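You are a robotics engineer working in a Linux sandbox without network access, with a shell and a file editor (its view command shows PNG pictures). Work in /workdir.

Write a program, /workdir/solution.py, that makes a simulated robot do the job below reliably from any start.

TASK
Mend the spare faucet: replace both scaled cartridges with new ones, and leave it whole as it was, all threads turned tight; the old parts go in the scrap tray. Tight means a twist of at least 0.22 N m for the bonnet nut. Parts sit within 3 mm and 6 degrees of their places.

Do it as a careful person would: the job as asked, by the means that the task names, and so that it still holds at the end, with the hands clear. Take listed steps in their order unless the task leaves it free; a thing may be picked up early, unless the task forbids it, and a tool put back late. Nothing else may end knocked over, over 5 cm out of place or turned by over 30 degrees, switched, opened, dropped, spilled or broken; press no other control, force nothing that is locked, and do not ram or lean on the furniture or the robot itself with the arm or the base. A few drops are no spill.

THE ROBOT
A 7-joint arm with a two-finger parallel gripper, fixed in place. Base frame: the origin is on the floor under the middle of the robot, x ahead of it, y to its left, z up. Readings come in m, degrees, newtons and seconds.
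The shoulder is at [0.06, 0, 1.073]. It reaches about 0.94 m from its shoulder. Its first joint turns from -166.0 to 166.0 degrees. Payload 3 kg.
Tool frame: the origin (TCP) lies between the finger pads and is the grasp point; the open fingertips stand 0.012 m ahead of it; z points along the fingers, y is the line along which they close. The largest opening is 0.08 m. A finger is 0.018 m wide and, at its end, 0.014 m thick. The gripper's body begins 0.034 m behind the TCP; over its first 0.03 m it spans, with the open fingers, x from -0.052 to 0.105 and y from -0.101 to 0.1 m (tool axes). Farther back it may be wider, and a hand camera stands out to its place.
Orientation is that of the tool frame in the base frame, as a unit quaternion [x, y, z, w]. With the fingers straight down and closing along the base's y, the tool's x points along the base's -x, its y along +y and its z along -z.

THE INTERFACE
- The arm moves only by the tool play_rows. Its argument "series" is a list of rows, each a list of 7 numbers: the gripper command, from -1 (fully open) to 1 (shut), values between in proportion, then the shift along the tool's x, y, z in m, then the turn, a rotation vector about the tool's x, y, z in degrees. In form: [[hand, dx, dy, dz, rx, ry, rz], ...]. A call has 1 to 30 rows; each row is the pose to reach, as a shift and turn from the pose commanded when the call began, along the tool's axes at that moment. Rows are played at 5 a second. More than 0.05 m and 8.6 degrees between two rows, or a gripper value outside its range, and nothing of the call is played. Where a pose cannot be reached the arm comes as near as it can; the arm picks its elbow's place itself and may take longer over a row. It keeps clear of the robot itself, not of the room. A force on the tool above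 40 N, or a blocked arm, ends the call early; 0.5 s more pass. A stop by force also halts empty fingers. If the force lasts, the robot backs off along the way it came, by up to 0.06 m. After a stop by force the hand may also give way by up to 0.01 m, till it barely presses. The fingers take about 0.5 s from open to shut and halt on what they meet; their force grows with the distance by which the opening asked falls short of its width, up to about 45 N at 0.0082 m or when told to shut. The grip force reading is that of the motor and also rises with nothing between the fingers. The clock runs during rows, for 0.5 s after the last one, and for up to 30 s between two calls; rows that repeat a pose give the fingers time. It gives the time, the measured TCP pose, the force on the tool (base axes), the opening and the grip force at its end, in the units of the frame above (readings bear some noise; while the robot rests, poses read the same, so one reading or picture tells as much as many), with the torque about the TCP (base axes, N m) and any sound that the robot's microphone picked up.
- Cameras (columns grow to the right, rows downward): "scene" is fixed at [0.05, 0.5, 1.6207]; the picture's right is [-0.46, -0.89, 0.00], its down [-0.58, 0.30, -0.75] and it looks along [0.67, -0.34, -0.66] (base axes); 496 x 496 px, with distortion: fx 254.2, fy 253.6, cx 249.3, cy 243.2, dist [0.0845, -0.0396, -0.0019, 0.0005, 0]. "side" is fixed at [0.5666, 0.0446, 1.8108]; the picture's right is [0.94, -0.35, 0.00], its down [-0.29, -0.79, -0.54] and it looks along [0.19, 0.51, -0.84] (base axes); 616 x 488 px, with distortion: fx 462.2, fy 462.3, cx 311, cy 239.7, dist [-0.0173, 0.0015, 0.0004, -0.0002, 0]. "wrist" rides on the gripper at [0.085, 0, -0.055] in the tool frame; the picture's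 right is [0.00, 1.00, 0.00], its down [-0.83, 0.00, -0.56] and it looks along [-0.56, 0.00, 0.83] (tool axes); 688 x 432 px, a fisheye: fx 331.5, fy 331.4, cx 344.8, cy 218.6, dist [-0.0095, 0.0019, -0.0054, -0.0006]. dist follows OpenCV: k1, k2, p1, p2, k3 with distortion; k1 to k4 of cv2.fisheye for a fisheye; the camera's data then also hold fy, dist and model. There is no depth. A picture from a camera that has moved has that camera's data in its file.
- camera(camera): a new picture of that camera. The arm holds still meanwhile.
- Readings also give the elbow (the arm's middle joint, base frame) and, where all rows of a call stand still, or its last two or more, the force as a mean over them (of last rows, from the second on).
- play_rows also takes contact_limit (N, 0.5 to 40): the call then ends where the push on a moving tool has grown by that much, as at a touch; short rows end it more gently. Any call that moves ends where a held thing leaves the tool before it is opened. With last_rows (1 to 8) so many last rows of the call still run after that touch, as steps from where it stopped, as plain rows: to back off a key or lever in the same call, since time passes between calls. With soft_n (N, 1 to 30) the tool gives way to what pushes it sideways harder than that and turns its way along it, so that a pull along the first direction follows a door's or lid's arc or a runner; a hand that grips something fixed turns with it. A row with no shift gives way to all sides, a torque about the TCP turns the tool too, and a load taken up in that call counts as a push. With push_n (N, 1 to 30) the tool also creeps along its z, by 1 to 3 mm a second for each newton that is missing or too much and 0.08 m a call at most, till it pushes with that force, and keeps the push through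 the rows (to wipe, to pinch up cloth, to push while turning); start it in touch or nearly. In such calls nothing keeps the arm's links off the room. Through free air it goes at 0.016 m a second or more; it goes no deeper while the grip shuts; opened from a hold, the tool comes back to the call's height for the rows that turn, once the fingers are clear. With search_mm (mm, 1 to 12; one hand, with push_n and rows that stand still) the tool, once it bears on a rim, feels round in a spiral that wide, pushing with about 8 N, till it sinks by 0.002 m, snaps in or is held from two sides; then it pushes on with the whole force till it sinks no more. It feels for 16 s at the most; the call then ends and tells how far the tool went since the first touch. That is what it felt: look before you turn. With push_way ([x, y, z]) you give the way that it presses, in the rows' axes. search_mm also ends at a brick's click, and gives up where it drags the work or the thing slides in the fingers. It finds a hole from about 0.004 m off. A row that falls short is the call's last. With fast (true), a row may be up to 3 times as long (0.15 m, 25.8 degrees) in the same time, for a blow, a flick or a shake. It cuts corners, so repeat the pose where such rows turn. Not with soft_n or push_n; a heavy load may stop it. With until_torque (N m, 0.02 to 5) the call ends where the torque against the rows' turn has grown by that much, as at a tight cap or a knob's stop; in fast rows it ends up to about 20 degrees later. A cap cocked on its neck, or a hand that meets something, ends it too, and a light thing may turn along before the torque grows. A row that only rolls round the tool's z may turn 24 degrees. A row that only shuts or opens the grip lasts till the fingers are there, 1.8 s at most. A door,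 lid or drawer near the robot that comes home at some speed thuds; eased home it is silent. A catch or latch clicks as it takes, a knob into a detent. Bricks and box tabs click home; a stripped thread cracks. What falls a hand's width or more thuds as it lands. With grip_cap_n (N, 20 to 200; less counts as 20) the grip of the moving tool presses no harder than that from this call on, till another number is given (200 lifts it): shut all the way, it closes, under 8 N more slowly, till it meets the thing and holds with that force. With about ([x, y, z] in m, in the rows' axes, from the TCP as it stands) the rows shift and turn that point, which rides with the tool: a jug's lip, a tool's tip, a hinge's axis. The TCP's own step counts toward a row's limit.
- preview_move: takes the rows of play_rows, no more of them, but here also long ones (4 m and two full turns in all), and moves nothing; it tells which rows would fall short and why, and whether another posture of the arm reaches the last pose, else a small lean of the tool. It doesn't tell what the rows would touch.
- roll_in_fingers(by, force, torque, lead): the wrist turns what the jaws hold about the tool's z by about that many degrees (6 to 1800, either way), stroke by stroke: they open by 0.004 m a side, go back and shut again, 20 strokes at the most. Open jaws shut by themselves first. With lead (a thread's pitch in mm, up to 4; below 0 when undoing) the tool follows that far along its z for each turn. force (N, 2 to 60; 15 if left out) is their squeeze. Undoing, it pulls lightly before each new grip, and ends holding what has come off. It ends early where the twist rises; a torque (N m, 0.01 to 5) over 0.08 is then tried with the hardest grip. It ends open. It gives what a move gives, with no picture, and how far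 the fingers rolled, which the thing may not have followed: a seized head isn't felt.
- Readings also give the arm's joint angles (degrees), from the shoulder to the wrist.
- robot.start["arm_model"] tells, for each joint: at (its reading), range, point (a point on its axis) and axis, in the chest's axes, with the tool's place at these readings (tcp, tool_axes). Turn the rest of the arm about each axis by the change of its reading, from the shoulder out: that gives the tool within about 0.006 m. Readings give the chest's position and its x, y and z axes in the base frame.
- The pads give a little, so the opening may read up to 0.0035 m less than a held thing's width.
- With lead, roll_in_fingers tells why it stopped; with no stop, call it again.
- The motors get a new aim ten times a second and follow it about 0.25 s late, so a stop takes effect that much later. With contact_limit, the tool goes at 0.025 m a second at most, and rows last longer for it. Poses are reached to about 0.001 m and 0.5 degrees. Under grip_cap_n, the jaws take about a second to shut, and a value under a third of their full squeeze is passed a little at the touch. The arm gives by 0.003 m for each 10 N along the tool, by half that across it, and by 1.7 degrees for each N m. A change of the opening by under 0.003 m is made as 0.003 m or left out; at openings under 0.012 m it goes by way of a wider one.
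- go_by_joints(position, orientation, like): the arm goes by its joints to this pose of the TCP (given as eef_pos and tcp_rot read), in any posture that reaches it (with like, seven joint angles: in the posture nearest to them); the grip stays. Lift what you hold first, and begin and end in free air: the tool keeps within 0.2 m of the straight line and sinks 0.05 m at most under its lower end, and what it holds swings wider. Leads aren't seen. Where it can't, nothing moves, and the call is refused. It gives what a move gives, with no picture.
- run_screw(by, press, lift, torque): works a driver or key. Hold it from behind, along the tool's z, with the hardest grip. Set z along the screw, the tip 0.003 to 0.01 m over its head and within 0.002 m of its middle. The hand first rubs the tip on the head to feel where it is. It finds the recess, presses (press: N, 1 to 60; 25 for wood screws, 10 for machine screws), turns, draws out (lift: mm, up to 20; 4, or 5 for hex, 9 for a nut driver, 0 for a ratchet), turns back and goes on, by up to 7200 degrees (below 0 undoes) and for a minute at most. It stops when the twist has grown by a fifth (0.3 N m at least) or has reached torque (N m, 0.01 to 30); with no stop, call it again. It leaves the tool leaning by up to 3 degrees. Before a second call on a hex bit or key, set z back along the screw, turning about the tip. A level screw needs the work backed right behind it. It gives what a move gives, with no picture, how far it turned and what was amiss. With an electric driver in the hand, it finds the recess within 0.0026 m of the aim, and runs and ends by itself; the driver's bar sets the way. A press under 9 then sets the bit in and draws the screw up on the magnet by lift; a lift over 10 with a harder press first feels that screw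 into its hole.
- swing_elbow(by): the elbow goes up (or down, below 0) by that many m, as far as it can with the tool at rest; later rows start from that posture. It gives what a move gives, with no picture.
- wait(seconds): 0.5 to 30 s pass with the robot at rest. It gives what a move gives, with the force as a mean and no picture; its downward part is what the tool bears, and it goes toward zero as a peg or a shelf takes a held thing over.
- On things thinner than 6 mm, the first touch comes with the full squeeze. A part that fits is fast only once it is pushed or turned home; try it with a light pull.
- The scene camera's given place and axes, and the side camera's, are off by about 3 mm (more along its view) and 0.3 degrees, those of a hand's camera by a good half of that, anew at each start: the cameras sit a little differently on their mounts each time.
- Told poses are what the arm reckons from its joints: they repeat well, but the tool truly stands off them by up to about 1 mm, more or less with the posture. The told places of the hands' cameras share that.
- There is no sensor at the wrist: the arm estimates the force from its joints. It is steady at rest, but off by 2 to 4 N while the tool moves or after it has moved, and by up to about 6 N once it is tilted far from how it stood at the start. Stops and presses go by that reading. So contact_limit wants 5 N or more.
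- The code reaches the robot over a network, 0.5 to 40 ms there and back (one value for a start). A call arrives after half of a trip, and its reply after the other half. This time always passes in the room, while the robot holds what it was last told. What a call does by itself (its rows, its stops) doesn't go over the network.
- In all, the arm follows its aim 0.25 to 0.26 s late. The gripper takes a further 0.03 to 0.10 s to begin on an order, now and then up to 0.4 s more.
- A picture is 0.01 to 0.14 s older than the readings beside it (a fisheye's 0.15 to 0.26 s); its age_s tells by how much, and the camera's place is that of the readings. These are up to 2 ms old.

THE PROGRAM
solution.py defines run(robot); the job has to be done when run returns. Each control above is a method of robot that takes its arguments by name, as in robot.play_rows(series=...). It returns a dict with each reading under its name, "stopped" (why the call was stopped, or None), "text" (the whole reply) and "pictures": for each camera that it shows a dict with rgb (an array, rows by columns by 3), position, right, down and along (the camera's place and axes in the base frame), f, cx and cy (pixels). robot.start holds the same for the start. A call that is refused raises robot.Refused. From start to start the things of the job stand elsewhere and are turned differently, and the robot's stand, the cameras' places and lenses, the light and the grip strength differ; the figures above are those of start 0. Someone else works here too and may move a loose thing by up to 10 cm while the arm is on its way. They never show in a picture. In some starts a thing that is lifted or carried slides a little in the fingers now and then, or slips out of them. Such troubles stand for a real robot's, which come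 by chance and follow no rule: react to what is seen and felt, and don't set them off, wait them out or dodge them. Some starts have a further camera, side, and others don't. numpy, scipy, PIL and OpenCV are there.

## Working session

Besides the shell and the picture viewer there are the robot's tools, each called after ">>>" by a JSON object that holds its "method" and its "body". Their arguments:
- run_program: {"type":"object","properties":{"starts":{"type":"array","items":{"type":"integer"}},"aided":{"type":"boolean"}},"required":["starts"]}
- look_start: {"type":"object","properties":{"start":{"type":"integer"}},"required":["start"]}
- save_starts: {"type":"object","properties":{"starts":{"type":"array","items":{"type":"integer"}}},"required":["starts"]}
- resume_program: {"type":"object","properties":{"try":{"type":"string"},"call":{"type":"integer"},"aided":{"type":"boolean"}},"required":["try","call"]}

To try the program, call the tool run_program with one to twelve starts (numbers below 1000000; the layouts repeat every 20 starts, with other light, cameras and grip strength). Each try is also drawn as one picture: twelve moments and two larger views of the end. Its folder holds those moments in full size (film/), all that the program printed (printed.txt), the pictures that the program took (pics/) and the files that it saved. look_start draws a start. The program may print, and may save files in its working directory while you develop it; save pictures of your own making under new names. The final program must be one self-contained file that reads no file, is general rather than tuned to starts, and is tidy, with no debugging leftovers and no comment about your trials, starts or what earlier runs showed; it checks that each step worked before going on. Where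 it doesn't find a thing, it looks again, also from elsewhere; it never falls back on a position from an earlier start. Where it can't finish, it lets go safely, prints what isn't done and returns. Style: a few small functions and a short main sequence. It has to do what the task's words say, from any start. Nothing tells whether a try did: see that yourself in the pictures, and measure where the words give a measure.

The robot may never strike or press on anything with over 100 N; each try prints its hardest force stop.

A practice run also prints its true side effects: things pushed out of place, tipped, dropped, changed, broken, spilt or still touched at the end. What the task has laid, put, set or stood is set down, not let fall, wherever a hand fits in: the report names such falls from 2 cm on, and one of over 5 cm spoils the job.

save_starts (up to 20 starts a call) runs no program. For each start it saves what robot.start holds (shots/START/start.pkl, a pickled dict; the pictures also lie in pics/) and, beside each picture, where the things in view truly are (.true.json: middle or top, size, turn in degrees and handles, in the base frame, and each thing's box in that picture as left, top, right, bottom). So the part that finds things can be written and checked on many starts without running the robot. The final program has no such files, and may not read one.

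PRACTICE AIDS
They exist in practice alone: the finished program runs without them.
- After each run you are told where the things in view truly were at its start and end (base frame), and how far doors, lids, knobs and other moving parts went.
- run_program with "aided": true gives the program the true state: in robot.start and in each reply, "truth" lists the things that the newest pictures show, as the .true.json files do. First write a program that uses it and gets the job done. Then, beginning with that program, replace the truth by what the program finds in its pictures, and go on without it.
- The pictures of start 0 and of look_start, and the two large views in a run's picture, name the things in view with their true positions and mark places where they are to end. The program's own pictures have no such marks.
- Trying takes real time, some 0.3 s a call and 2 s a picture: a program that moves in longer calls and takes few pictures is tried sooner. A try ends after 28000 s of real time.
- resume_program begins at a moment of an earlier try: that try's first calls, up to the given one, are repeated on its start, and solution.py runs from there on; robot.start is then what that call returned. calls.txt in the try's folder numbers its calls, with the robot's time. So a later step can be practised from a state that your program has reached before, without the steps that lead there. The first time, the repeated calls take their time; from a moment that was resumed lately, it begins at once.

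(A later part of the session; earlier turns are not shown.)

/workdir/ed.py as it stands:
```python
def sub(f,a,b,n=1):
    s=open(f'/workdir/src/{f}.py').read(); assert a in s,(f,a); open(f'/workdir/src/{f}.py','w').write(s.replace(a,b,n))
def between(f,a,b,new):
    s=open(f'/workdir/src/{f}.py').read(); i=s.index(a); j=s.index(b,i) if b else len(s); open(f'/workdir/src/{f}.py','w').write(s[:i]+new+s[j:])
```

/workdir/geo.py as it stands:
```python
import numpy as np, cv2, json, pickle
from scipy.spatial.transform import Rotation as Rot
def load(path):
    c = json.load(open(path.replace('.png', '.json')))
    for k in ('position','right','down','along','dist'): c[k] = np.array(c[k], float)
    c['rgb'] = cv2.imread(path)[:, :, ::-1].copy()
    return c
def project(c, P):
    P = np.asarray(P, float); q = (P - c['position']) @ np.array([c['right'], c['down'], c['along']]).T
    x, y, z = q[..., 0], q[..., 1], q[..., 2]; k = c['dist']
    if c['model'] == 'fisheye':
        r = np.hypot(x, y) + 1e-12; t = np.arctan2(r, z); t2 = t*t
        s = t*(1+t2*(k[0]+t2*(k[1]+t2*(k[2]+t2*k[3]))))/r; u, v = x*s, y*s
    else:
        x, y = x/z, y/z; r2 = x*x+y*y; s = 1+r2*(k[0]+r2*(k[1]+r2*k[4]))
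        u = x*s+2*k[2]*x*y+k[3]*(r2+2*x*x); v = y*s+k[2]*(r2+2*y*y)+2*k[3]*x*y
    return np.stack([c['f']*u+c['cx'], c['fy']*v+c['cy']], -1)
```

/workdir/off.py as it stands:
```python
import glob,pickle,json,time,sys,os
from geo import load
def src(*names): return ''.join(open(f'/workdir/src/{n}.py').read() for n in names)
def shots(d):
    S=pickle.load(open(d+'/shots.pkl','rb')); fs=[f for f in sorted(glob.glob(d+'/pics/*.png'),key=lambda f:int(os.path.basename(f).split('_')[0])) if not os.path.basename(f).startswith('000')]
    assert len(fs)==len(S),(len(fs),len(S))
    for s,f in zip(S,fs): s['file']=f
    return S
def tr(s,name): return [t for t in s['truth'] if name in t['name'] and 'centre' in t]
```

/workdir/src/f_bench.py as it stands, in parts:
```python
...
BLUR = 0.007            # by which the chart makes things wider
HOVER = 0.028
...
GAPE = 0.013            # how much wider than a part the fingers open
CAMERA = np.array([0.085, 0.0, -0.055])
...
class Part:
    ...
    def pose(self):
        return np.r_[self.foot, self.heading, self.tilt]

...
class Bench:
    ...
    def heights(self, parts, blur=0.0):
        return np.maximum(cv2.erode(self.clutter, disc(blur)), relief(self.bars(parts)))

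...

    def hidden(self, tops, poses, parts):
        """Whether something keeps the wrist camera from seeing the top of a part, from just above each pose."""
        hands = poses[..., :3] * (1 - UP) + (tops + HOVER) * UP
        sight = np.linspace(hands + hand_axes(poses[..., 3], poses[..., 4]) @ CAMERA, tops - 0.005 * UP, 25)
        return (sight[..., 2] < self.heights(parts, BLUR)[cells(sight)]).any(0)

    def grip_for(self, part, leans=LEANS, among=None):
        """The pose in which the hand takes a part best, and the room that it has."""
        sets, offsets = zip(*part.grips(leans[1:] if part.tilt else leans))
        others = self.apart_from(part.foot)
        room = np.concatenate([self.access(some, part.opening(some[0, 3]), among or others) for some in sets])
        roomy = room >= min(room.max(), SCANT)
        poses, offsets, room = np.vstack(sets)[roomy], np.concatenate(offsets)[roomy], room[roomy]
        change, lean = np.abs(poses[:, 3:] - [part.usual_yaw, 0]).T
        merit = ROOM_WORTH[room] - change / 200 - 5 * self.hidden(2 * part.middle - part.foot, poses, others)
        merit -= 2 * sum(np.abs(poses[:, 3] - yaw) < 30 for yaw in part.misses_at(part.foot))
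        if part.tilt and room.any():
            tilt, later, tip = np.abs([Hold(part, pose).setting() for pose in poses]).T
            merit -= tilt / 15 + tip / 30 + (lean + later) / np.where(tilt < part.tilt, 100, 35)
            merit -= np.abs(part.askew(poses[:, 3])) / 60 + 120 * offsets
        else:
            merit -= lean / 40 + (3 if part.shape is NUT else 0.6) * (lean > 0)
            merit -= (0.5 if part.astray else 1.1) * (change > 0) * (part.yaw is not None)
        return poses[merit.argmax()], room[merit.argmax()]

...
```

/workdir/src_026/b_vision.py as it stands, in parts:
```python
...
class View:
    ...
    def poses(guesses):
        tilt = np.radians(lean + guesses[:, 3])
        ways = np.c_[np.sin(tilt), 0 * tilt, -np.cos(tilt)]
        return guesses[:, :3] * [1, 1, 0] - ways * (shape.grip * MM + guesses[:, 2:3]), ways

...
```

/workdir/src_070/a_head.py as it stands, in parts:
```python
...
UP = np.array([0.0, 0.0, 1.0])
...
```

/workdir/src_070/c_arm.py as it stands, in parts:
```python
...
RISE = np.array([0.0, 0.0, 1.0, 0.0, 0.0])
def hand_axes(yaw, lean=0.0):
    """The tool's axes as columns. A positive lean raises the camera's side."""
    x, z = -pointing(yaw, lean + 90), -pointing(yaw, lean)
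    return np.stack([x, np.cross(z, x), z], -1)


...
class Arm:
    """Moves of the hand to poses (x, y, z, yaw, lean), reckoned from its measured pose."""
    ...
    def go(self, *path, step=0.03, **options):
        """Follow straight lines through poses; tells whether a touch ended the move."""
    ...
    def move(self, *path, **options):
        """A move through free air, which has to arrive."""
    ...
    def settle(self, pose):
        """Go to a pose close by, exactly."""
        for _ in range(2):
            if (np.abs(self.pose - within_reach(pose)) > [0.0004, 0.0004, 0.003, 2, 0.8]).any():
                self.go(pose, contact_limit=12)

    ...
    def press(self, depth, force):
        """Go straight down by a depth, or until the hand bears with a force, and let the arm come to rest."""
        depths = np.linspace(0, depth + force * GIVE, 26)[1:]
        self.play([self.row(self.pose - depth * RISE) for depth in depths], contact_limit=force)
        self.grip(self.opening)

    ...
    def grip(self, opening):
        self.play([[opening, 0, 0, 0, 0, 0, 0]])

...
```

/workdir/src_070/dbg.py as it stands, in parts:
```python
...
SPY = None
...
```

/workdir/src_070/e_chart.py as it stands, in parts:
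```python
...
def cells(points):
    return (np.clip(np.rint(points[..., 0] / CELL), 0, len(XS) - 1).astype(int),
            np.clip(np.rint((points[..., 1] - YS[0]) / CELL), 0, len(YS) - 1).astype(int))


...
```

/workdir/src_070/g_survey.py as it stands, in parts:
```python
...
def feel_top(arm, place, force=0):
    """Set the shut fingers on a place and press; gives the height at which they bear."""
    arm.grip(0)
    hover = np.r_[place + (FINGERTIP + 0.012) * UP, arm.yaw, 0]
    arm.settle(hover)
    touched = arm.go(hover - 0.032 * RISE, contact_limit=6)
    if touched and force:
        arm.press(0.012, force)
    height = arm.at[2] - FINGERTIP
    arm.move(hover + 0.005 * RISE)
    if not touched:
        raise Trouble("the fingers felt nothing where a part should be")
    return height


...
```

```bash
cd /workdir && for d in runs/070_start57[2-6]; do grep -B4 "top new" $d/log.txt | cut -c1-210; done | head -70
```

```text
152 [273.8] push n=3 {'contact_limit': 6} p=[0.4547, 0.5819, 0.986] yaw=132.5 lean=-0.2 F=[-0.3, 0.8, 1.7] Mz=0.0 w=0.0 gf=27.5 q4=85.6 q7=-73.0 stopped in row 2: TOUCH
153 [278.4] push n=25 {'contact_limit': 25} p=[0.4534, 0.5825, 0.9859] yaw=132.5 lean=-0.3 F=[-0.6, -0.5, 4.5] Mz=0.1 w=0.0 gf=26.9 q4=86.5 q7=-72.9 stopped in row 20: TOUCH
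154 [279.1] push n=1  p=[0.4534, 0.5834, 0.9859] yaw=132.5 lean=0.2 F=[0.5, -0.3, 3.8] Mz=0.2 w=0.0 gf=27.0 q4=86.1 q7=-72.5 
155 [280.0] push n=2  p=[0.4537, 0.5816, 1.0015] yaw=132.5 lean=0.1 F=[-0.6, 1.3, -0.4] Mz=0.15 w=0.0 gf=26.9 q4=84.9 q7=-72.8 
   #155 [280] top new cartridge -0.0001
--
351 [637.5] push n=3 {'contact_limit': 6} p=[0.471, 0.4333, 0.9872] yaw=37.0 lean=0.2 F=[-0.8, 1.6, 0.2] Mz=0.18 w=0.0 gf=27.4 q4=113.7 q7=11.5 stopped in row 2: TOUCH
352 [641.6] push n=25 {'contact_limit': 25} p=[0.4709, 0.4342, 0.9862] yaw=37.0 lean=-0.5 F=[1.2, 1.7, 2.5] Mz=0.15 w=0.0 gf=27.5 q4=114.3 q7=11.5 stopped in row 18: TOUCH
353 [642.3] push n=1  p=[0.4705, 0.4332, 0.9863] yaw=37.1 lean=-0.0 F=[-0.4, 2.7, 3.0] Mz=0.11 w=0.0 gf=26.7 q4=113.9 q7=11.8 
354 [643.3] push n=2  p=[0.4703, 0.4331, 1.0032] yaw=36.6 lean=0.0 F=[-1.1, 1.3, 1.1] Mz=0.14 w=0.0 gf=27.3 q4=113.1 q7=11.6 
   #354 [643] top new cartridge 0.0003
188 [361.2] push n=3 {'contact_limit': 6} p=[0.608, 0.5349, 0.9862] yaw=-49.5 lean=0.4 F=[2.2, 0.2, 0.3] Mz=0.12 w=0.0 gf=25.6 q4=59.5 q7=105.5 stopped in row 2: TOUCH
189 [365.7] push n=25 {'contact_limit': 25} p=[0.6078, 0.5352, 0.986] yaw=-49.5 lean=0.2 F=[3.1, -1.3, 3.2] Mz=0.17 w=0.0 gf=25.6 q4=60.3 q7=105.6 stopped in row 20: TOUCH
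190 [366.4] push n=1  p=[0.6077, 0.5354, 0.9861] yaw=-49.6 lean=0.0 F=[3.1, 0.2, 2.3] Mz=0.09 w=0.0 gf=25.4 q4=59.3 q7=105.5 
191 [367.3] push n=2  p=[0.6064, 0.5352, 1.002] yaw=-49.6 lean=-0.0 F=[1.1, 1.1, -0.5] Mz=0.15 w=0.0 gf=25.6 q4=58.3 q7=105.2 
   #191 [367] top new cartridge 0.0
--
492 [934.7] push n=3 {'contact_limit': 6} p=[0.6411, 0.389, 0.9881] yaw=-38.4 lean=-0.1 F=[1.0, -2.2, 0.9] Mz=0.09 w=0.0 gf=26.0 q4=85.3 q7=87.9 stopped in row 2: TOUCH
493 [939.3] push n=25 {'contact_limit': 25} p=[0.6428, 0.3896, 0.9864] yaw=-38.5 lean=-0.4 F=[2.6, -2.3, 2.9] Mz=0.16 w=0.0 gf=25.4 q4=85.6 q7=87.9 stopped in row 20: TOUCH
494 [940.0] push n=1  p=[0.6424, 0.3889, 0.9864] yaw=-38.5 lean=0.1 F=[3.0, -1.1, 3.3] Mz=0.06 w=0.0 gf=25.2 q4=85.8 q7=87.7 
495 [940.9] push n=2  p=[0.6413, 0.389, 1.0044] yaw=-38.5 lean=-0.0 F=[-0.3, -1.4, -1.4] Mz=-0.03 w=0.0 gf=25.1 q4=84.3 q7=87.2 
   #495 [941] top new cartridge 0.0003
166 [305.4] push n=3 {'contact_limit': 6} p=[0.5718, 0.5368, 0.9892] yaw=-147.8 lean=0.1 F=[-0.4, -1.0, -0.1] Mz=0.34 w=0.0 gf=33.5 q4=70.7 q7=-152.5 stopped in row 2: TOUCH
167 [310.4] push n=25 {'contact_limit': 25} p=[0.571, 0.5383, 0.9869] yaw=-147.8 lean=0.6 F=[-0.7, -0.3, 1.8] Mz=0.33 w=0.0 gf=33.4 q4=71.4 q7=-152.4 stopped in row 22: TOUCH
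168 [311.1] push n=1  p=[0.5711, 0.538, 0.9869] yaw=-148.3 lean=0.2 F=[0.7, 0.8, 1.1] Mz=0.34 w=0.0 gf=33.3 q4=70.9 q7=-152.0 
169 [312.0] push n=2  p=[0.5712, 0.5361, 1.0052] yaw=-147.8 lean=-0.2 F=[1.0, -1.1, -1.6] Mz=0.11 w=0.0 gf=32.8 q4=69.7 q7=-153.2 
   #169 [312] top new cartridge 0.0
--
440 [820.3] push n=3 {'contact_limit': 6} p=[0.6157, 0.3927, 0.9867] yaw=89.5 lean=0.5 F=[-0.8, -2.0, 0.5] Mz=0.23 w=0.0 gf=33.4 q4=91.9 q7=-42.9 stopped in row 2: TOUCH
441 [824.4] push n=25 {'contact_limit': 25} p=[0.615, 0.3933, 0.9869] yaw=89.5 lean=0.1 F=[-2.0, -1.8, 2.9] Mz=0.11 w=0.0 gf=32.9 q4=92.5 q7=-42.7 stopped in row 17: TOUCH
442 [825.1] push n=1  p=[0.6151, 0.3933, 0.9868] yaw=89.5 lean=0.1 F=[-0.7, -2.5, 2.1] Mz=0.09 w=0.0 gf=33.1 q4=92.2 q7=-43.0 
443 [826.0] push n=2  p=[0.6142, 0.3937, 1.0027] yaw=89.5 lean=0.1 F=[0.1, -0.8, -1.5] Mz=0.32 w=0.0 gf=33.2 q4=91.4 q7=-43.4 
   #443 [826] top new cartridge -0.0001
153 [276.8] push n=25 {'contact_limit': 25} p=[0.5926, 0.4207, 0.9884] yaw=50.3 lean=-0.7 F=[0.4, 1.0, 19.3] Mz=0.01 w=0.0 gf=27.8 q4=93.7 q7=-17.4 
154 [277.5] push n=1  p=[0.5926, 0.4207, 0.9884] yaw=50.3 lean=-0.7 F=[0.1, 1.0, 19.0] Mz=0.01 w=0.0 gf=27.7 q4=93.7 q7=-17.4 
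155 [278.4] push n=2  p=[0.5905, 0.4174, 1.0027] yaw=50.3 lean=0.5 F=[-0.6, -0.4, 0.3] Mz=0.04 w=0.0 gf=27.8 q4=92.5 q7=-17.2 
156 [279.4] push n=2  p=[0.5913, 0.4189, 1.0157] yaw=50.3 lean=0.5 F=[0.7, 0.3, -0.5] Mz=0.03 w=0.0 gf=28.1 q4=91.1 q7=-16.9 
   #156 [279] top new cartridge 0.0023
--
159 [282.9] push n=3 {'contact_limit': 6} p=[0.5913, 0.4202, 0.9886] yaw=50.3 lean=-0.1 F=[0.3, -0.6, -0.2] Mz=-0.06 w=0.0 gf=27.6 q4=93.5 q7=-16.9 stopped in row 2: TOUCH
160 [287.3] push n=25 {'contact_limit': 29} p=[0.592, 0.4193, 0.9882] yaw=50.3 lean=-0.6 F=[-0.5, -0.8, 4.0] Mz=0.0 w=0.0 gf=27.9 q4=94.1 q7=-17.1 stopped in row 20: TOUCH
161 [288.1] push n=1  p=[0.5913, 0.4191, 0.9881] yaw=50.2 lean=-0.2 F=[1.5, 0.4, 1.9] Mz=-0.05 w=0.0 gf=28.2 q4=93.9 q7=-16.9 
162 [288.9] push n=2  p=[0.5908, 0.4194, 1.0042] yaw=50.2 lean=0.0 F=[0.7, -0.9, -0.7] Mz=0.06 w=0.0 gf=27.6 q4=92.5 q7=-16.8 
   #162 [289] top new cartridge 0.002
--
165 [292.0] push n=3 {'contact_limit': 6} p=[0.5919, 0.4192, 0.9883] yaw=50.2 lean=-0.2 F=[0.2, 0.1, 0.7] Mz=0.11 w=0.0 gf=27.9 q4=93.5 q7=-16.7 stopped in row 2: TOUCH
166 [296.6] push n=25 {'contact_limit': 29} p=[0.5917, 0.4196, 0.988] yaw=50.2 lean=-0.5 F=[-1.0, -0.8, 3.3] Mz=0.1 w=0.0 gf=27.6 q4=94.0 q7=-16.8 stopped in row 21: TOUCH
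167 [297.4] push n=1  p=[0.5911, 0.4194, 0.988] yaw=50.2 lean=-0.0 F=[0.8, -0.1, 2.8] Mz=0.09 w=0.0 gf=28.0 q4=93.5 q7=-17.0 
168 [298.3] push n=2  p=[0.5907, 0.4185, 1.0041] yaw=50.2 lean=-0.1 F=[-0.3, -0.2, 0.2] Mz=0.06 w=0.0 gf=28.4 q4=92.8 q7=-16.4 
   #168 [298] top new cartridge 0.0019
--
498 [917.0] push n=3 {'contact_limit': 6} p=[0.5884, 0.2688, 0.9864] yaw=54.8 lean=0.1 F=[0.2, -0.9, 0.4] Mz=0.09 w=0.0 gf=27.4 q4=110.8 q7=-62.0 stopped in row 2: TOUCH
499 [920.3] push n=25 {'contact_limit': 25} p=[0.5889, 0.2686, 0.9864] yaw=54.8 lean=-0.2 F=[0.8, 1.2, 1.2] Mz=0.03 w=0.0 gf=27.8 q4=111.0 q7=-62.0 stopped in row 14: TOUCH
500 [921.0] push n=1  p=[0.5888, 0.2686, 0.9864] yaw=54.8 lean=-0.2 F=[1.2, 0.8, 0.8] Mz=0.03 w=0.0 gf=28.3 q4=111.0 q7=-62.0 
501 [921.9] push n=2  p=[0.5883, 0.2689, 1.0021] yaw=54.8 lean=0.3 F=[-0.6, 0.1, 0.1] Mz=0.05 w=0.0 gf=28.2 q4=110.0 q7=-61.1 
   #501 [922] top new cartridge 0.0003
147 [263.0] push n=3 {'contact_limit': 6} p=[0.6139, 0.5276, 0.9865] yaw=75.4 lean=0.2 F=[2.0, -1.5, 2.6] Mz=0.31 w=0.0 gf=29.2 q4=60.7 q7=-30.4 stopped in row 2: TOUCH
148 [267.8] push n=25 {'contact_limit': 25} p=[0.6141, 0.5283, 0.9868] yaw=75.5 lean=-0.2 F=[1.2, -3.2, 5.1] Mz=0.36 w=0.0 gf=29.7 q4=61.1 q7=-30.3 stopped in row 22: TOUCH
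149 [268.6] push n=1  p=[0.6136, 0.5278, 0.9867] yaw=75.5 lean=-0.3 F=[1.6, -1.8, 4.0] Mz=0.32 w=0.0 gf=29.5 q4=61.6 q7=-30.3 
150 [269.5] push n=2  p=[0.6136, 0.5274, 1.0023] yaw=75.5 lean=0.2 F=[-1.0, -0.4, -0.7] Mz=0.28 w=0.0 gf=28.6 q4=59.1 q7=-30.4 
   #150 [270] top new cartridge 0.0001
--
374 [662.3] push n=3 {'contact_limit': 6} p=[0.5814, 0.3807, 0.9865] yaw=58.8 lean=0.1 F=[3.6, -1.4, 1.9] Mz=0.22 w=0.0 gf=29.9 q4=102.1 q7=-17.8 stopped in row 2: TOUCH
375 [666.5] push n=25 {'contact_limit': 25} p=[0.583, 0.3813, 0.9867] yaw=58.7 lean=-0.3 F=[3.3, -2.7, 3.3] Mz=0.24 w=0.0 gf=29.6 q4=101.9 q7=-18.0 stopped in row 18: TOUCH
376 [667.3] push n=1  p=[0.5825, 0.3808, 0.9867] yaw=58.8 lean=-0.3 F=[4.3, -0.8, 2.5] Mz=0.18 w=0.0 gf=29.0 q4=102.1 q7=-18.1 
377 [668.2] push n=2  p=[0.5813, 0.3806, 1.003] yaw=58.8 lean=0.2 F=[2.3, 0.7, 1.0] Mz=0.14 w=0.0 gf=29.3 q4=100.9 q7=-18.2 
   #377 [668] top new cartridge 0.0001
```

```bash
cd /workdir && cat mx.sh mk.sh src/x_exp.py; head -3 runs/070_start574/calls.txt; grep -n -E '^ *36[2-9]\b' runs/070_start574/calls.txt | cut -c1-150; cat ed.py
```

```text
#!/bin/bash
cd /workdir; cat src/[a-h]_*.py src/x_exp.py src/dbg.py > solution.py; python3 -m py_compile solution.py
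#!/bin/bash
cd /workdir; cat src/[a-i]_*.py src/dbg.py > solution.py; python3 -m py_compile solution.py && wc -l solution.py


def run(robot):
    arm = Arm(robot); arm.opening = 0; arm.mount = np.array([0.0002838929376742569, 0.00042998405777607316, -0.0016291703195938615, 0.006003664009079417, -0.0022824402160516624, -0.0003971962024201517])
    home = arm.pose.copy()
    def lift():
        arm.go(arm.pose + 0.012 * RISE, contact_limit=35); arm.move(arm.pose + 0.019 * RISE, step=0.015)
        v = arm.look(); hang = np.r_[arm.at - 0.068 * UP, 0, 0]
        r = round(float(fit(SLEEVE, [v], hang, 0.008)[1]), 2), round(float(fit(SLEEVE, [v], np.r_[home[:3] - 0.068 * UP, 0, 0], 0.008)[1]), 2)
        arm.sink_to(np.r_[home[:3] - 0.004 * UP, arm.yaw, 0], 5)
        return r
    def again(): arm.grip(0.056); arm.grip(0)
    tricks = [('none', lambda: 0), ('none', lambda: 0), ('regrip', again), ('regrip', again)]
    tricks += [('twist', lambda s=s: arm.roll(15 * s, step=4, push_n=6)) for s in (1, -1, 1, -1, 1, -1)]
    tricks += [('regrip', again)] * 6
    out = []
    for name, trick in tricks:
        trick(); out.append((name, *lift()))
    print(out)
1 1.4 s play_rows
2 4.3 s play_rows
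3 4.3 s camera
362:362 679.6 s play_rows
363:363 680.6 s play_rows
364:364 681.5 s play_rows
365:365 683.0 s play_rows
366:366 687.2 s play_rows
367:367 687.9 s play_rows
368:368 688.7 s play_rows
369:369 689.4 s play_rows
def sub(f,a,b,n=1):
    s=open(f'/workdir/src/{f}.py').read(); assert a in s,(f,a); open(f'/workdir/src/{f}.py','w').write(s.replace(a,b,n))
def between(f,a,b,new):
    s=open(f'/workdir/src/{f}.py').read(); i=s.index(a); j=s.index(b,i) if b else len(s); open(f'/workdir/src/{f}.py','w').write(s[:i]+new+s[j:])
```

```bash
cd /workdir && cat > src/x_exp.py <<'EOF'


def run(robot):
    arm = Arm(robot); arm.opening = 0
    rng = np.random.default_rng(0)
    base = np.r_[0.6141, 0.3935, 0.9985, arm.yaw, 0]
    out = {'shut': [], 'open': []}
    for i in range(240):
        kind = ('shut', 'open')[i % 2]; SPY.tag = kind
        hover = base + np.r_[rng.uniform(-0.001, 0.001, 2), 0, 0, 0]
        arm.grip(0); arm.settle(hover)
        if not arm.go(hover - 0.02 * RISE, contact_limit=6):
            print('lost', i); break
        arm.press(0.012, 25)
        if kind == 'open':
            arm.grip(GAPE)
            if arm.reply['stopped']: out[kind].append((i, 'g'))
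        if arm.go(hover + 0.005 * RISE):
            out[kind].append(i); arm.grip(GAPE); arm.go(hover + 0.005 * RISE)
    print(out)
EOF
./mx.sh
```

```text
(no output)
```

>>> {"method": "resume_program", "body": {"try": "070_start574", "call": 364}}

```text
start 574: the program ran to its end; ended at 3049 s after 1675 calls; force stops 0; side effects: none; picture: runs/071_start574/film.png
truly, at the start (base frame, m): spare faucet middle [0.565, 0.457, 0.919], turned -73.0 degrees; brass cartridge middle [0.494, 0.672, 0.894], turned -77.0 degrees; trim sleeve middle [0.572, 0.537, 0.928], turned -73.0 degrees; brass cartridge middle [0.679, 0.653, 0.894], turned -16.0 degrees; trim sleeve middle [0.616, 0.394, 0.928], turned -73.0 degrees; hot knob middle [0.572, 0.537, 0.968], turned -73.0 degrees; cold knob middle [0.616, 0.394, 0.968], turned -73.0 degrees; scrap tray top [0.565, 0.233, 0.864], turned -94.0 degrees; scrap tray middle [0.565, 0.233, 0.872], turned -94.0 degrees
truly, at the end (base frame, m): spare faucet middle [0.566, 0.457, 0.919], turned -73.0 degrees; brass cartridge middle [0.619, 0.395, 0.941], turned -69.0 degrees; trim sleeve middle [0.572, 0.538, 0.928], turned -71.0 degrees; brass cartridge middle [0.572, 0.537, 0.94], turned -18.0 degrees; trim sleeve middle [0.518, 0.34, 0.882], turned -73.0 degrees; hot knob middle [0.572, 0.537, 0.968], turned -73.0 degrees; bonnet nut middle [0.458, 0.29, 0.873], turned -52.0 degrees; cold knob middle [0.518, 0.34, 0.921], turned -73.0 degrees; scaled cartridge middle [0.57, 0.227, 0.898], turned -71.0 degrees; scaled cartridge middle [0.525, 0.25, 0.898], turned -75.0 degrees; scrap tray top [0.565, 0.233, 0.864], turned -94.0 degrees; glass blending bowl middle [0.762, 0.372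, 0.885], turned -90.0 degrees; scrap tray middle [0.565, 0.233, 0.872], turned -94.0 degrees; salt crock middle [0.768, 0.235, 0.898], turned -90.0 degrees; tablet press middle [0.8, 0.48, 0.886], turned -90.0 degrees; vitamin tablet middle [0.726, 0.574, 0.867], turned -90.0 degrees
truly, parts that move: tablet press lever turns from 0 (shut) to 95 (open) degrees: 95 at the start, 95 to 95 on the way, 95 at the end; makeup mirror head turns from 0 (shut) to 35 (open) degrees: -0 at the start, -0 to -0 on the way, -0 at the end; saturday morning lid turns from 0 (shut) to 110 (open) degrees: -0 at the start, -0 to -0 on the way, -0 at the end; friday morning lid turns from 0 (shut) to 110 (open) degrees: -0 at the start, -0 to -0 on the way, -0 at the end; top right bench drawer slides from 0 (shut) to 359 (open) mm: 0 at the start, 0 to 0 on the way, 0 at the end; thursday morning lid turns from 0 (shut) to 110 (open) degrees: -0 at the start, -0 to -0 on the way, -0 at the end; mirror dimmer turns from 0 (shut) to 120 (open) degrees: 0 at the start, 0 to 0 on the way, 0 at the end; wednesday morning lid turns from 0 (shut) to 110 (open) degrees: -0 at the start, -0 to -0 on the way, -0 at the end
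{'shut': [], 'open': []}
cpu 5
```

```bash
cd /workdir && ls runs/070_start57{3,5}/keep.pkl && python3 mock.py runs/070_start573/keep.pkl runs/070_start575/keep.pkl >/dev/null 2>&1; grep -h -E 'spot|grip bonnet' v/mock070_start573.txt v/mock070_start575.txt | cut -c1-150; cat kit.py | head -40
```

```text
runs/070_start573/keep.pkl
runs/070_start575/keep.pkl
spot hot knob and sleeve [ 0.525  0.347  0.86  49.293  0.   ] room 5 tilt 0
grip bonnet nut [ 0.608  0.534  0.944 47.293  0.   ] 2 part [0.608 0.534 0.918 0.    0.   ]
spot bonnet nut [  0.517   0.603   0.86  167.293   0.   ] room 4 tilt 0
spot scaled cartridge [ 0.6    0.243  0.864 47.293  0.   ] room 5 tilt 0
spot scaled cartridge [ 0.6    0.243  0.864 47.293  0.   ] room 5 tilt 0
spot new cartridge [  0.502   0.558   0.86   66.725 -10.   ] room 4 tilt 0
spot new cartridge [  0.51    0.647   0.86  155.631  60.   ] room 5 tilt 0
grip bonnet nut [ 0.517  0.603  0.886 92.293  0.   ] 4 part [  0.517   0.603   0.86  167.293   0.   ]
spot cold knob and sleeve [ 0.54   0.347  0.86  68.696  0.   ] room 5 tilt 0
grip bonnet nut [ 0.643  0.389  0.944 84.696  0.   ] 2 part [0.643 0.389 0.918 0.    0.   ]
spot bonnet nut [  0.72    0.273   0.86  159.696   0.   ] room 3 tilt 0
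spot scaled cartridge [ 0.645  0.228  0.864 84.696  0.   ] room 4 tilt 0
spot scaled cartridge [ 0.645  0.228  0.864 84.696  0.   ] room 4 tilt 0
grip bonnet nut [  0.72    0.273   0.886 159.696   0.   ] 3 part [  0.72    0.273   0.86  159.696   0.   ]
spot hot knob and sleeve [ 0.48   0.475  0.86  38.287  0.   ] room 4 tilt 0
grip bonnet nut [ 0.591  0.419  0.944 35.287  0.   ] 2 part [0.591 0.419 0.918 0.    0.   ]
spot bonnet nut [ 0.637  0.498  0.86  92.287  0.   ] room 4 tilt 0
spot scaled cartridge [ 0.525  0.123  0.864 35.287  0.   ] room 5 tilt 0
spot scaled cartridge [ 0.525  0.123  0.864 35.287  0.   ] room 5 tilt 0
grip bonnet nut [ 0.637  0.498  0.886 92.287  0.   ] 4 part [ 0.637  0.498  0.86  92.287  0.   ]
spot cold knob and sleeve [ 0.48   0.25   0.86  51.924  0.   ] room 5 tilt 0
grip bonnet nut [ 0.59   0.269  0.944 71.924  0.   ] 2 part [0.59  0.269 0.918 0.    0.   ]
spot bonnet nut [  0.668   0.168   0.86  158.924   0.   ] room 3 tilt 0
spot scaled cartridge [ 0.488  0.1    0.864 56.924  0.   ] room 5 tilt 0
spot scaled cartridge [ 0.488  0.1    0.864 56.924  0.   ] room 5 tilt 0
grip bonnet nut [  0.668   0.168   0.886 158.924   0.   ] 3 part [  0.668   0.168   0.86  158.924   0.   ]
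from off import *
import re
exec(src('a_head','b_vision','c_arm','d_stereo','e_chart','f_bench','g_survey','h_fitter','i_main'))
from zoom import sheet
np.set_printoptions(suppress=True,linewidth=200,precision=3)
class SPY: tag=''
LOG=[]; LOUD=[False]
def say(*a):
    l=' '.join(str(np.round(x,3)) if isinstance(x,(np.ndarray,float,np.floating)) else str(x) for x in a); LOG.append(l)
    if LOUD[0]: print('   ',l)
terr=lambda *a:''; true=lambda n:[]
def bench(f):
    K=pickle.load(open(f,'rb')); b=Bench.__new__(Bench); feet=K['feet']; b.floor=feet[0,2]-KNOB.seat*MM
    b.parts=[Part(shape, np.r_[foot[:2], b.floor + shape.seat * MM]) for foot, trim in zip(feet, TRIMS) for shape in (BOSS, OLD, NUT, trim)]
    b.valves=[p for p in b.parts if p.shape is BOSS]
    away = depth_inside(relief(b.bars(b.parts)) == 0)
    b.around = (away < 0.3) & (np.linalg.norm(PLACES - SHOULDER[:2], axis=2) < 0.96)
    b.clutter=K['clutter'].astype(np.float32); b.bare=K['bare']; b.tray=K['tray']; b.parts+=[Part(NEW,f) for f in K['new']]
    b.clutter=np.where(b.clutter>b.floor+0.003,np.maximum(b.clutter,b.floor+0.013),b.clutter).astype(np.float32)
    b.panel=Panel.__new__(Panel); b.panel.__dict__=K['panel']; b.K=K
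    i=int(re.findall(r'(\d+)(?:/keep)?\.pkl',f)[0])%20
    if not re.search(r'runs/0(4[2-9]|[5-9])',f): b.clutter=np.maximum(b.clutter,relief([Part(GLASS_BOWL,np.r_[pickle.load(open('v/bowls.pkl','rb'))[i],b.floor]).bar]))
    return b
def views_of(d,pat=None):
    K=pickle.load(open(f'runs/{d}/keep.pkl','rb'))
    return [(s,View(load(s['file']),K['mount'])) for s in shots('runs/'+d) if s['camera']=='wrist' and (pat is None or re.search(pat,s['tag']))]
def draw(b,pts=None):
    h=b.heights(b.parts)-b.floor
    im=cv2.applyColorMap(np.uint8(np.clip(h/0.15,0,1)*255),cv2.COLORMAP_TURBO); im[(h<=0)]=(40,40,40); im[b.bare&(h<=0)]=(110,110,110)
    if b.tray is not None: im[b.tray&(h<0.03)]=(0,140,255)
    p=b.panel
    for u in np.linspace(0,p.LENGTH,30):
        for a in (0,0.2):
            i,j=cells(p.corner+u*p.up+a*p.across); im[i,j]=255
    if pts is not None:
        i,j=cells(pts); im[i,j]=(255,0,255)
    c=np.mean([v.foot for v in b.valves],0); i,j=cells(c)
    im=np.pad(im,((150,150),(150,150),(0,0)))[i+30:i+260,j:j+300][::-1,::-1]
    return cv2.resize(im,None,fx=2.5,fy=2.5,interpolation=cv2.INTER_NEAREST)
def zoom(v,c,shape=None,pose=None,half=0.03,size=350,txt=''):
```

```bash
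cd /workdir && mkdir -p v/old && cp v/mock070_start57[35].txt v/old/ && cat > e54.py <<'EOF'
from ed import *
between('f_bench','    def hidden(self','    def grip_for','''    def hidden(self, tops, poses, parts):
        """How likely something keeps the wrist camera from seeing the top of a part, from just above each pose."""
        hands = poses[..., :3] * (1 - UP) + (tops + HOVER) * UP
        sight = np.linspace(hands + hand_axes(poses[..., 3], poses[..., 4]) @ CAMERA, tops - 0.005 * UP, 25)
        return np.mean([(sight[..., 2] < self.heights(parts, blur)[cells(sight)]).any(0) for blur in (0, BLUR)], 0)

''')
sub('g_survey','''    arm.move(hover + 0.005 * RISE)
''','''    if arm.go(hover):       # shut fingertips can catch on a stem
        arm.grip(GAPE)
    arm.move(hover + 0.005 * RISE)
''')
EOF
PYTHONPATH=. python3 e54.py; time python3 mock.py runs/070_start573/keep.pkl runs/070_start575/keep.pkl >/dev/null 2>&1; for s in 573 575; do diff v/old/mock070_start$s.txt v/mock070_start$s.txt | cut -c1-150; done
```

```text
25c25
< spot bonnet nut [  0.72    0.273   0.86  159.696   0.   ] room 3 tilt 0
---
> spot bonnet nut [ 0.517  0.625  0.86  99.696  0.   ] room 4 tilt 0
31c31
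< grip bonnet nut [  0.72    0.273   0.886 159.696   0.   ] 3 part [  0.72    0.273   0.86  159.696   0.   ]
---
> grip bonnet nut [ 0.517  0.625  0.886 99.696  0.   ] 4 part [ 0.517  0.625  0.86  99.696  0.   ]
19c19
< spot bonnet nut [  0.668   0.168   0.86  158.924   0.   ] room 3 tilt 0
---
> spot bonnet nut [ 0.637  0.16   0.86  -6.076  0.   ] room 3 tilt 0
25c25
< grip bonnet nut [  0.668   0.168   0.886 158.924   0.   ] 3 part [  0.668   0.168   0.86  158.924   0.   ]
---
> grip bonnet nut [ 0.637  0.16   0.886 -6.076  0.   ] 3 part [ 0.637  0.16   0.86  -6.076  0.   ]
real	0m27.474s
user	0m45.950s
sys	0m2.992s
```

```bash
cd /workdir && nproc && grep -n "def src" -A3 off.py; L=$(ls runs/070_*/keep.pkl runs/064_*/keep.pkl); time python3 mock.py $L > v/mocknew.out 2>&1; mkdir -p v/new; cp v/mock070_* v/mock064_* v/new/; grep -E 'FAIL|hazard' v/mocknew.out | cut -c1-60
```

```text
2
3:def src(*names): return ''.join(open(f'/workdir/src/{n}.py').read() for n in names)
4-def shots(d):
5-    S=pickle.load(open(d+'/shots.pkl','rb')); fs=[f for f in sorted(glob.glob(d+'/pics/*.png'),key=lambda f:int(os.path.basename(f).split('_')[0])) if not os.path.basename(f).startswith('000')]
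6-    assert len(fs)==len(S),(len(fs),len(S))
runs/064_start560/keep.pkl 30s new [ 0.649 0.632 0.924 47.01
runs/064_start561/keep.pkl 23s hazard 0.141 | new [ 0.461 0.
runs/064_start571/keep.pkl 27s new [ 0.694 0.66 0.924 201.16
runs/070_start573/keep.pkl 26s new [ 0.571 0.648 0.917 51.72
runs/070_start582/keep.pkl 25s hazard 0.106 | hazard 0.126 |
real	5m1.907s
user	8m52.856s
sys	0m39.862s
```

```bash
cd /workdir && grep -c FAIL v/mocknew.out; sed -i "s#def src(\*names): return ''.join(open(f'/workdir/src/{n}.py')#def src(*names): return ''.join(open(f'/workdir/{os.environ.get(\"SRC\",\"src\")}/{n}.py')#" off.py && L=$(ls runs/070_*/keep.pkl runs/064_*/keep.pkl); SRC=src_070 python3 mock.py $L > v/mockold.out 2>&1; cp v/mock070_* v/mock064_* v/old/; for f in v/new/*; do b=$(basename $f); diff v/old/$b $f | grep -E '^[<>] (spot|grip|hazard)' | sed -E 's/ +/ /g; s/ part.*//' | cut -c1-110 | sed "s/^/${b:13:3} /"; done | head -120
```

```text
1
565 < spot bonnet nut [ 0.623 0.347 0.86 158.43 0. ] room 5 tilt 0
565 > spot bonnet nut [ 0.623 0.347 0.86 143.43 0. ] room 4 tilt 0
565 < grip bonnet nut [ 0.623 0.347 0.886 158.43 0. ] 5
565 > grip bonnet nut [ 0.623 0.347 0.886 143.43 0. ] 4
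571 < spot bonnet nut [ 0.728 0.407 0.861 150.374 0. ] room 4 tilt 0
571 < hazard 0.099
571 > spot bonnet nut [ 0.728 0.415 0.861 150.374 0. ] room 4 tilt 0
571 < grip bonnet nut [ 0.728 0.407 0.887 150.374 0. ] 4
571 > grip bonnet nut [ 0.728 0.415 0.887 150.374 0. ] 4
571 < hazard 0.102
571 < spot bonnet nut [ 0.728 0.407 0.861 141.436 0. ] room 4 tilt 0
571 > spot bonnet nut [ 0.728 0.415 0.861 141.436 0. ] room 4 tilt 0
571 < grip bonnet nut [ 0.728 0.407 0.887 141.436 0. ] 4
571 > grip bonnet nut [ 0.728 0.415 0.887 141.436 0. ] 4
573 < spot bonnet nut [ 0.72 0.273 0.86 159.696 0. ] room 3 tilt 0
573 > spot bonnet nut [ 0.517 0.625 0.86 99.696 0. ] room 4 tilt 0
573 < grip bonnet nut [ 0.72 0.273 0.886 159.696 0. ] 3
573 > grip bonnet nut [ 0.517 0.625 0.886 99.696 0. ] 4
575 < spot bonnet nut [ 0.668 0.168 0.86 158.924 0. ] room 3 tilt 0
575 > spot bonnet nut [ 0.637 0.16 0.86 -6.076 0. ] room 3 tilt 0
575 < grip bonnet nut [ 0.668 0.168 0.886 158.924 0. ] 3
575 > grip bonnet nut [ 0.637 0.16 0.886 -6.076 0. ] 3
```

```bash
cd /workdir && grep FAIL v/mocknew.out | cut -c1-400; grep FAIL v/mockold.out | cut -c1-60; grep -l FAIL v/new/* | head -2 | xargs tail -n 6 | cut -c1-160
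```

```text
runs/064_start560/keep.pkl 30s new [ 0.649 0.632 0.924 47.018 -20. ] 5 part [0.649 0.632 0.867 0. 0. ] | spot new [ 0.562 0.61 0.861 107.018 -20. ] room 3 tilt 0 | new [ 0.701 0.652 0.924 200.465 50. ] 2 part [0.701 0.652 0.867 0. 0. ] | spot new [ 0.51 0.535 0.861 185.465 50. ] room 4 tilt 0 | hazard 0.043 | new [ 0.51 0.535 0.918 185.465 50. ] 4 part [ 0.51 0.535 0.861 185.465 0. ] | spot new [ 
runs/064_start560/keep.pkl 30s new [ 0.649 0.632 0.924 47.01
spot new cartridge [  0.51    0.535   0.861 185.465  50.   ] room 4 tilt 0
grip new cartridge [  0.51    0.535   0.918 185.465  50.   ] 4 part [  0.51    0.535   0.861 185.465   0.   ]
spot new cartridge [  0.51    0.535   0.861 185.465  50.   ] room 4 tilt 0
grip new cartridge [  0.51    0.535   0.918 185.465  50.   ] 4 part [  0.51    0.535   0.861 185.465   0.   ]
TROUBLE lift new cartridge the new cartridge does not come upright
FAIL TROUBLE lift new cartridge the new cartridge does not come upright
```

```bash
cd /workdir && cut -c1-130 v/new/mock064_start560.txt | head -24; grep -E "#.*(spot|grip) new" runs/064_start560/log.txt | cut -c1-150; diff src_058/f_bench.py src/f_bench.py | cut -c1-170
```

```text
grip hot knob and sleeve [ 0.63   0.535  0.954 43.18   0.   ] 5 part [0.63  0.535 0.907 0.    0.   ]
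spot hot knob and sleeve [ 0.517  0.647  0.861 43.18   0.   ] room 5 tilt 0
stroke 40.18 72
grip bonnet nut [ 0.63   0.535  0.945 40.18   0.   ] 2 part [0.63  0.535 0.919 0.    0.   ]
spot bonnet nut [ 0.525  0.37   0.861 52.18   0.   ] room 4 tilt 0
grip scaled cartridge [ 0.63   0.535  0.964 40.18   0.   ] 2 part [0.63  0.535 0.907 0.    0.   ]
spot scaled cartridge [ 0.637  0.235  0.865 40.18   0.   ] room 5 tilt 0
spot scaled cartridge [ 0.637  0.235  0.865 40.18   0.   ] room 5 tilt 0
grip new cartridge [  0.649   0.632   0.924  47.018 -20.   ] 5 part [0.649 0.632 0.867 0.    0.   ]
spot new cartridge [  0.562   0.61    0.861 107.018 -20.   ] room 3 tilt 0
grip new cartridge [  0.701   0.652   0.924 200.465  50.   ] 2 part [0.701 0.652 0.867 0.    0.   ]
spot new cartridge [  0.51    0.535   0.861 185.465  50.   ] room 4 tilt 0
hazard 0.043
grip new cartridge [  0.51    0.535   0.918 185.465  50.   ] 4 part [  0.51    0.535   0.861 185.465   0.   ]
spot new cartridge [  0.51    0.535   0.861 185.465  50.   ] room 4 tilt 0
grip new cartridge [  0.51    0.535   0.918 185.465  50.   ] 4 part [  0.51    0.535   0.861 185.465   0.   ]
spot new cartridge [  0.51    0.535   0.861 185.465  50.   ] room 4 tilt 0
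grip new cartridge [  0.51    0.535   0.918 185.465  50.   ] 4 part [  0.51    0.535   0.861 185.465   0.   ]
spot new cartridge [  0.51    0.535   0.861 185.465  50.   ] room 4 tilt 0
grip new cartridge [  0.51    0.535   0.918 185.465  50.   ] 4 part [  0.51    0.535   0.861 185.465   0.   ]
spot new cartridge [  0.51    0.535   0.861 185.465  50.   ] room 4 tilt 0
grip new cartridge [  0.51    0.535   0.918 185.465  50.   ] 4 part [  0.51    0.535   0.861 185.465   0.   ]
spot new cartridge [  0.51    0.535   0.861 185.465  50.   ] room 4 tilt 0
grip new cartridge [  0.51    0.535   0.918 185.465  50.   ] 4 part [  0.51    0.535   0.861 185.465   0.   ]
   #123 [231] grip new cartridge [0.6487, 0.6317, 0.9238, 47.0178, -20.0] 5 part [0.6487, 0.6317, 0.8668, 0.0, 0.0]
   #134 [248] spot new cartridge [0.555, 0.595, 0.8608, 62.0192, -20.1705] room 4 tilt 0
   #142 [261] grip new cartridge [0.7012, 0.6517, 0.9238, 200.4653, 50.0] 2 part [0.7012, 0.6517, 0.8668, 0.0, 0.0]
   #153 [280] spot new cartridge [0.51, 0.535, 0.8608, 184.987, 50.1665] room 4 tilt 0
   #161 [296] grip new cartridge [0.5099, 0.5348, 0.9178, 160.1315, 5.0] 4 part [0.5099, 0.5348, 0.8608, 185.1315, 0.0]
   #361 [671] grip new cartridge [0.5544, 0.5956, 0.9178, 97.1923, 0.0] 4 part [0.5544, 0.5956, 0.8608, 62.1923, 0.0]
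64c64
<     missed: tuple = ()      # yaws of the hand at which taking it went wrong
---
>     missed: tuple = ()      # poses of the hand at which taking it went wrong
84a85,87
>     def misses_at(self, place):
>         return [hand[3] for hand in self.missed if np.linalg.norm(hand[:2] - place[:2]) < 0.035]
> 
145c148,149
<         leans = np.clip(exact, -31, [66 if grip > 0.04 else 45, 45, 45, 45])
---
>         high = (tilts == 0) & (grip > 0.04)
>         leans = np.clip(exact, np.where(high, -46, -31), np.where(high, 66, 45))
164c168
<         slips = grid([0.0], np.arange(-0.003, 0.016, 0.001), span(21, 3))
---
>         slips = grid([0.0], np.arange(-0.003, 0.024 if self.shape.slender else 0.016, 0.001), span(21, 3))
172c176
<         self.doubtful |= slip[2] != 0 or self.slid > 0.0045
---
>         self.doubtful |= slip[2] != 0 or self.slid > 0.0045 or self.shape.slender and match < 0.17
198c202
<         self.clutter = np.inf
---
>         self.clutter, self.bowls = np.inf, []
208,209c212,213
<         bowls = [Part(GLASS_BOWL, pose[:3]).bar for pose, match in glass if match > 0.5]
<         self.clutter = np.maximum(clutter, relief(bowls))
---
>         self.bowls += [Part(GLASS_BOWL, pose[:3]).bar for pose, match in glass if match > 0.5]
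>         self.clutter = np.maximum(clutter, relief(self.bowls))
234c238,239
<             return edge_match(shape, views, poses, soft) - edge_match(shape, earlier, poses, soft).clip(0)
---
>             gain = edge_match(shape, views, poses, soft) - edge_match(shape, earlier, poses, soft).clip(0)
>             return gain * (poses[:, 2] > self.floor - 0.003)
237c242
<         tinted = shape in (NUT, OLD, NEW)
---
>         tinted = shape.tint in (BRASS, GREEN)
245c250,252
<         return search(score, poses, novelty(shape, views, earlier, poses), 0.003)
---
>         apart = ~relief([part.bar for part in self.parts])[cells(shape.spine(poses))].any(0)
>         likely = novelty(shape, views, earlier, poses) * colouring(shape, views, poses)
>         return search(score, poses, likely * apart, 0.003)
248c255
<         """The pose and match of a missing part: where it was, on the valve, or anywhere else."""
---
>         """The pose of a missing part, if it shows: where it was, on the valve, or anywhere else."""
253,255c260,263
<         found += self.strays(shape, views, earlier)
<         found += self.standing_spares(views) if shape is NEW else []
<         found = [(pose, match) for pose, match in found if not lacks_cap(shape, views, pose)]
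---
>         rest = [[without(view, self.parts) for view in some] for some in (views, earlier)]
>         found += self.strays(shape.toppled, *rest)
>         found += self.standing_spares(rest[0]) if shape is NEW else []
>         found = [(pose, match * colouring(shape, views, pose[None])[0]) for pose, match in found]
257c265,266
<         return self.best_of(found)
---
>         return self.best_of([(pose, match - 0.08 * len(part.misses_at(pose))) for pose, match in found
>                              if match > shape.match and not lacks_cap(shape, views, pose)])[0]
267c276
<         return IN_HOLDER if part.shape is NEW and raised and not part.tilt else part.shape
---
>         return part.shape.toppled if part.tilt else IN_HOLDER if part.shape is NEW and raised else part.shape
329c338
<         """Whether something keeps the wrist camera from seeing the top of a part, from just above each pose."""
---
>         """How likely something keeps the wrist camera from seeing the top of a part, from just above each pose."""
332c341
<         return (sight[..., 2] < self.heights(parts, BLUR)[cells(sight)]).any(0)
---
>         return np.mean([(sight[..., 2] < self.heights(parts, blur)[cells(sight)]).any(0) for blur in (0, BLUR)], 0)
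342,343c351,352
<         merit = ROOM_WORTH[room] - change / 200 - 2 * sum(np.abs(poses[:, 3] - yaw) < 30 for yaw in part.missed)
<         merit -= 5 * self.hidden(2 * part.middle - part.foot, poses, others)
---
>         merit = ROOM_WORTH[room] - change / 200 - 5 * self.hidden(2 * part.middle - part.foot, poses, others)
>         merit -= 2 * sum(np.abs(poses[:, 3] - yaw) < 30 for yaw in part.misses_at(part.foot))
346c355
<             merit -= tilt / 25 + tip / 30 + (lean + later) / np.where(tilt < part.tilt, 100, 35)
---
>             merit -= tilt / 15 + tip / 30 + (lean + later) / np.where(tilt < part.tilt, 100, 35)
350c359
<             merit -= 0.5 * (change > 0) * (part.yaw is not None)
---
>             merit -= (0.5 if part.astray else 1.1) * (change > 0) * (part.yaw is not None)
390c399
<     def free(self):
---
>     def free(self, parts):
394c403,417
<         return self.bare & near & ~things & ~self.tray & (relief(self.bars(self.parts)) == 0)
---
>         return self.bare & near & ~things & ~self.tray & (relief(self.bars(parts)) == 0)
> 
>     def drag_for(self, part):
>         """The poses between which the shut fingers, set on a part, draw it to a more open place; and their room."""
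>         others, radius = self.apart_from(part.foot), part.shape.radius
>         shifts = grid(span(0.06, 0.005), span(0.06, 0.005), [0], [0], [0])
>         spare = depth_inside(self.free(others))[cells(part.shape.spine(part.pose + shifts))].min(0) - radius
>         shift = shifts[(np.minimum(spare, 0.02) - 0.2 * np.abs(np.linalg.norm(shifts, axis=1) - 0.04)).argmax()]
>         rim, yaw, lean = grid([0, 0.6 * radius * (part.tilt % 180 == 0)], bearing(part.foot) + span(190, 10), LEANS).T
>         to_wrist = rim[:, None] * pointing(yaw, 90) + 0.009 * pointing(yaw, lean - 90)
>         at = 2 * part.middle - part.foot + np.sign(lean)[:, None] * to_wrist + FINGERTIP * pointing(yaw, lean)
>         starts = np.c_[at, yaw, lean]
>         room = np.min([self.access(starts + share * shift, 0, others) for share in (0, 0.5, 1)], 0)
>         best = (ROOM_WORTH[room] - np.abs(lean) / 60 - 50 * rim).argmax()
>         return starts[best], starts[best] + shift, room[best]
416,419c439,446
<         rise = max(hold.shape.radius, lowest_grip(40)) if tilt % 180 else hold.shape.grip * MM
<         again = spots * [1, 1, 1, 1, 0] + [0, 0, rise, hold.swivel + 180 * (tilt < 0), 0]
<         ways = [(-180, -25), (0, 40), (180, -25), (-360, 40), (0, 0), (-180, 0)]
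<         ways = ways if tilt % 180 else [(0, -25 if tilt else 0)]
---
>         again = spots * [1, 1, 1, 1, 0] + [0, 0, 0, hold.swivel + 180 * (tilt < 0), 0]
>         if tilt % 180:
>             stem = hold.shape.slender * 0.023 * pointing(again[..., 3], 90)
>             again += upright(stem + max(hold.shape.radius, lowest_grip(45)) * UP)
>             ways = [(-180, -25), (180, -25), (0, 45), (-360, 45), (0, 0), (-180, 0)]
>         else:
>             again += hold.shape.grip * MM * RISE
>             ways = [(0, -25 if tilt else 0)]
426,429c453,456
<         size = np.hypot(shape.radius, shape.length / 2 * (tilt % 180 > 0)) + abs(shape.drift(tilt, tip))
<         spare = (depth_inside(free) - size)[::3, ::3]
<         places, spare = PLACES[::3, ::3][spare > 0.003], spare[spare > 0.003]
<         worth = 110 * np.minimum(spare, 0.02) - 14 * np.linalg.norm(places - near[:2], axis=1)
---
>         size = shape.radius + abs(shape.drift(tilt, tip)) + 0.007 * (tilt % 180 > 0)
>         spare = depth_inside(free) - size
>         places = PLACES[::3, ::3][spare[::3, ::3] > 0.003]
>         worth = 110 * np.minimum(spare[cells(places)], 0.02) - 14 * np.linalg.norm(places - near[:2], axis=1)
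430a458,459
>         if abs(tilt) == hold.part.tilt > 0:     # where it lay, no better hold was to be had
>             worth -= 8 * (np.linalg.norm(places - hold.part.foot[:2], axis=1) < 0.05)
436c465,466
<             ease = self.ease(hold, spots)
---
>             rests = spots * [1, 1, 1, 1, 0] + [0, 0, 0, hold.swivel, tilt]
>             ease = np.where(spare[cells(shape.spine(rests))].min(0) > 0.003, self.ease(hold, spots), -99)
449c479
<         """A short and low path between two poses on which the hand and its load keep clear."""
---
>         """A short and low path on which the hand and its load keep clear, and how much it falls short of that."""
478c508
<         return best[1]
---
>         return best[1], hazard(best[1])
```

```bash
cd /workdir && cat > e55.py <<'EOF'
from ed import *
sub('f_bench','(0.5 if part.astray else 1.1) * (change > 0) * (part.yaw is not None)','(0.5 if part.astray else 1.1) * (change + lean > 0) * (part.yaw is not None)')
EOF
PYTHONPATH=. python3 e55.py; L=$(ls runs/070_*/keep.pkl runs/064_*/keep.pkl); rm -f v/old/*; cp v/new/* v/old/; python3 mock.py $L > v/mocknew.out 2>&1; cp v/mock070_* v/mock064_* v/new/; grep -c FAIL v/mocknew.out; for f in v/new/*; do b=$(basename $f); diff v/old/$b $f | grep -E '^[>] (spot|grip|hazard)' | sed -E 's/ +/ /g; s/ part.*//' | cut -c1-110 | sed "s/^/${b:13:3} /" | head -5; done | head -60
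```

```text
0
560 > grip new cartridge [ 0.51 0.535 0.918 160.465 5. ] 4
560 > hazard 0.011
560 > grip bonnet nut [ 0.525 0.37 0.887 52.18 0. ] 4
560 > grip hot knob and sleeve [ 0.517 0.647 0.908 93.18 0. ] 5
560 > grip cold knob and sleeve [ 0.642 0.385 0.954 58.496 0. ] 5
574 > grip new cartridge [ 0.48 0.52 0.917 156.496 15. ] 5
```

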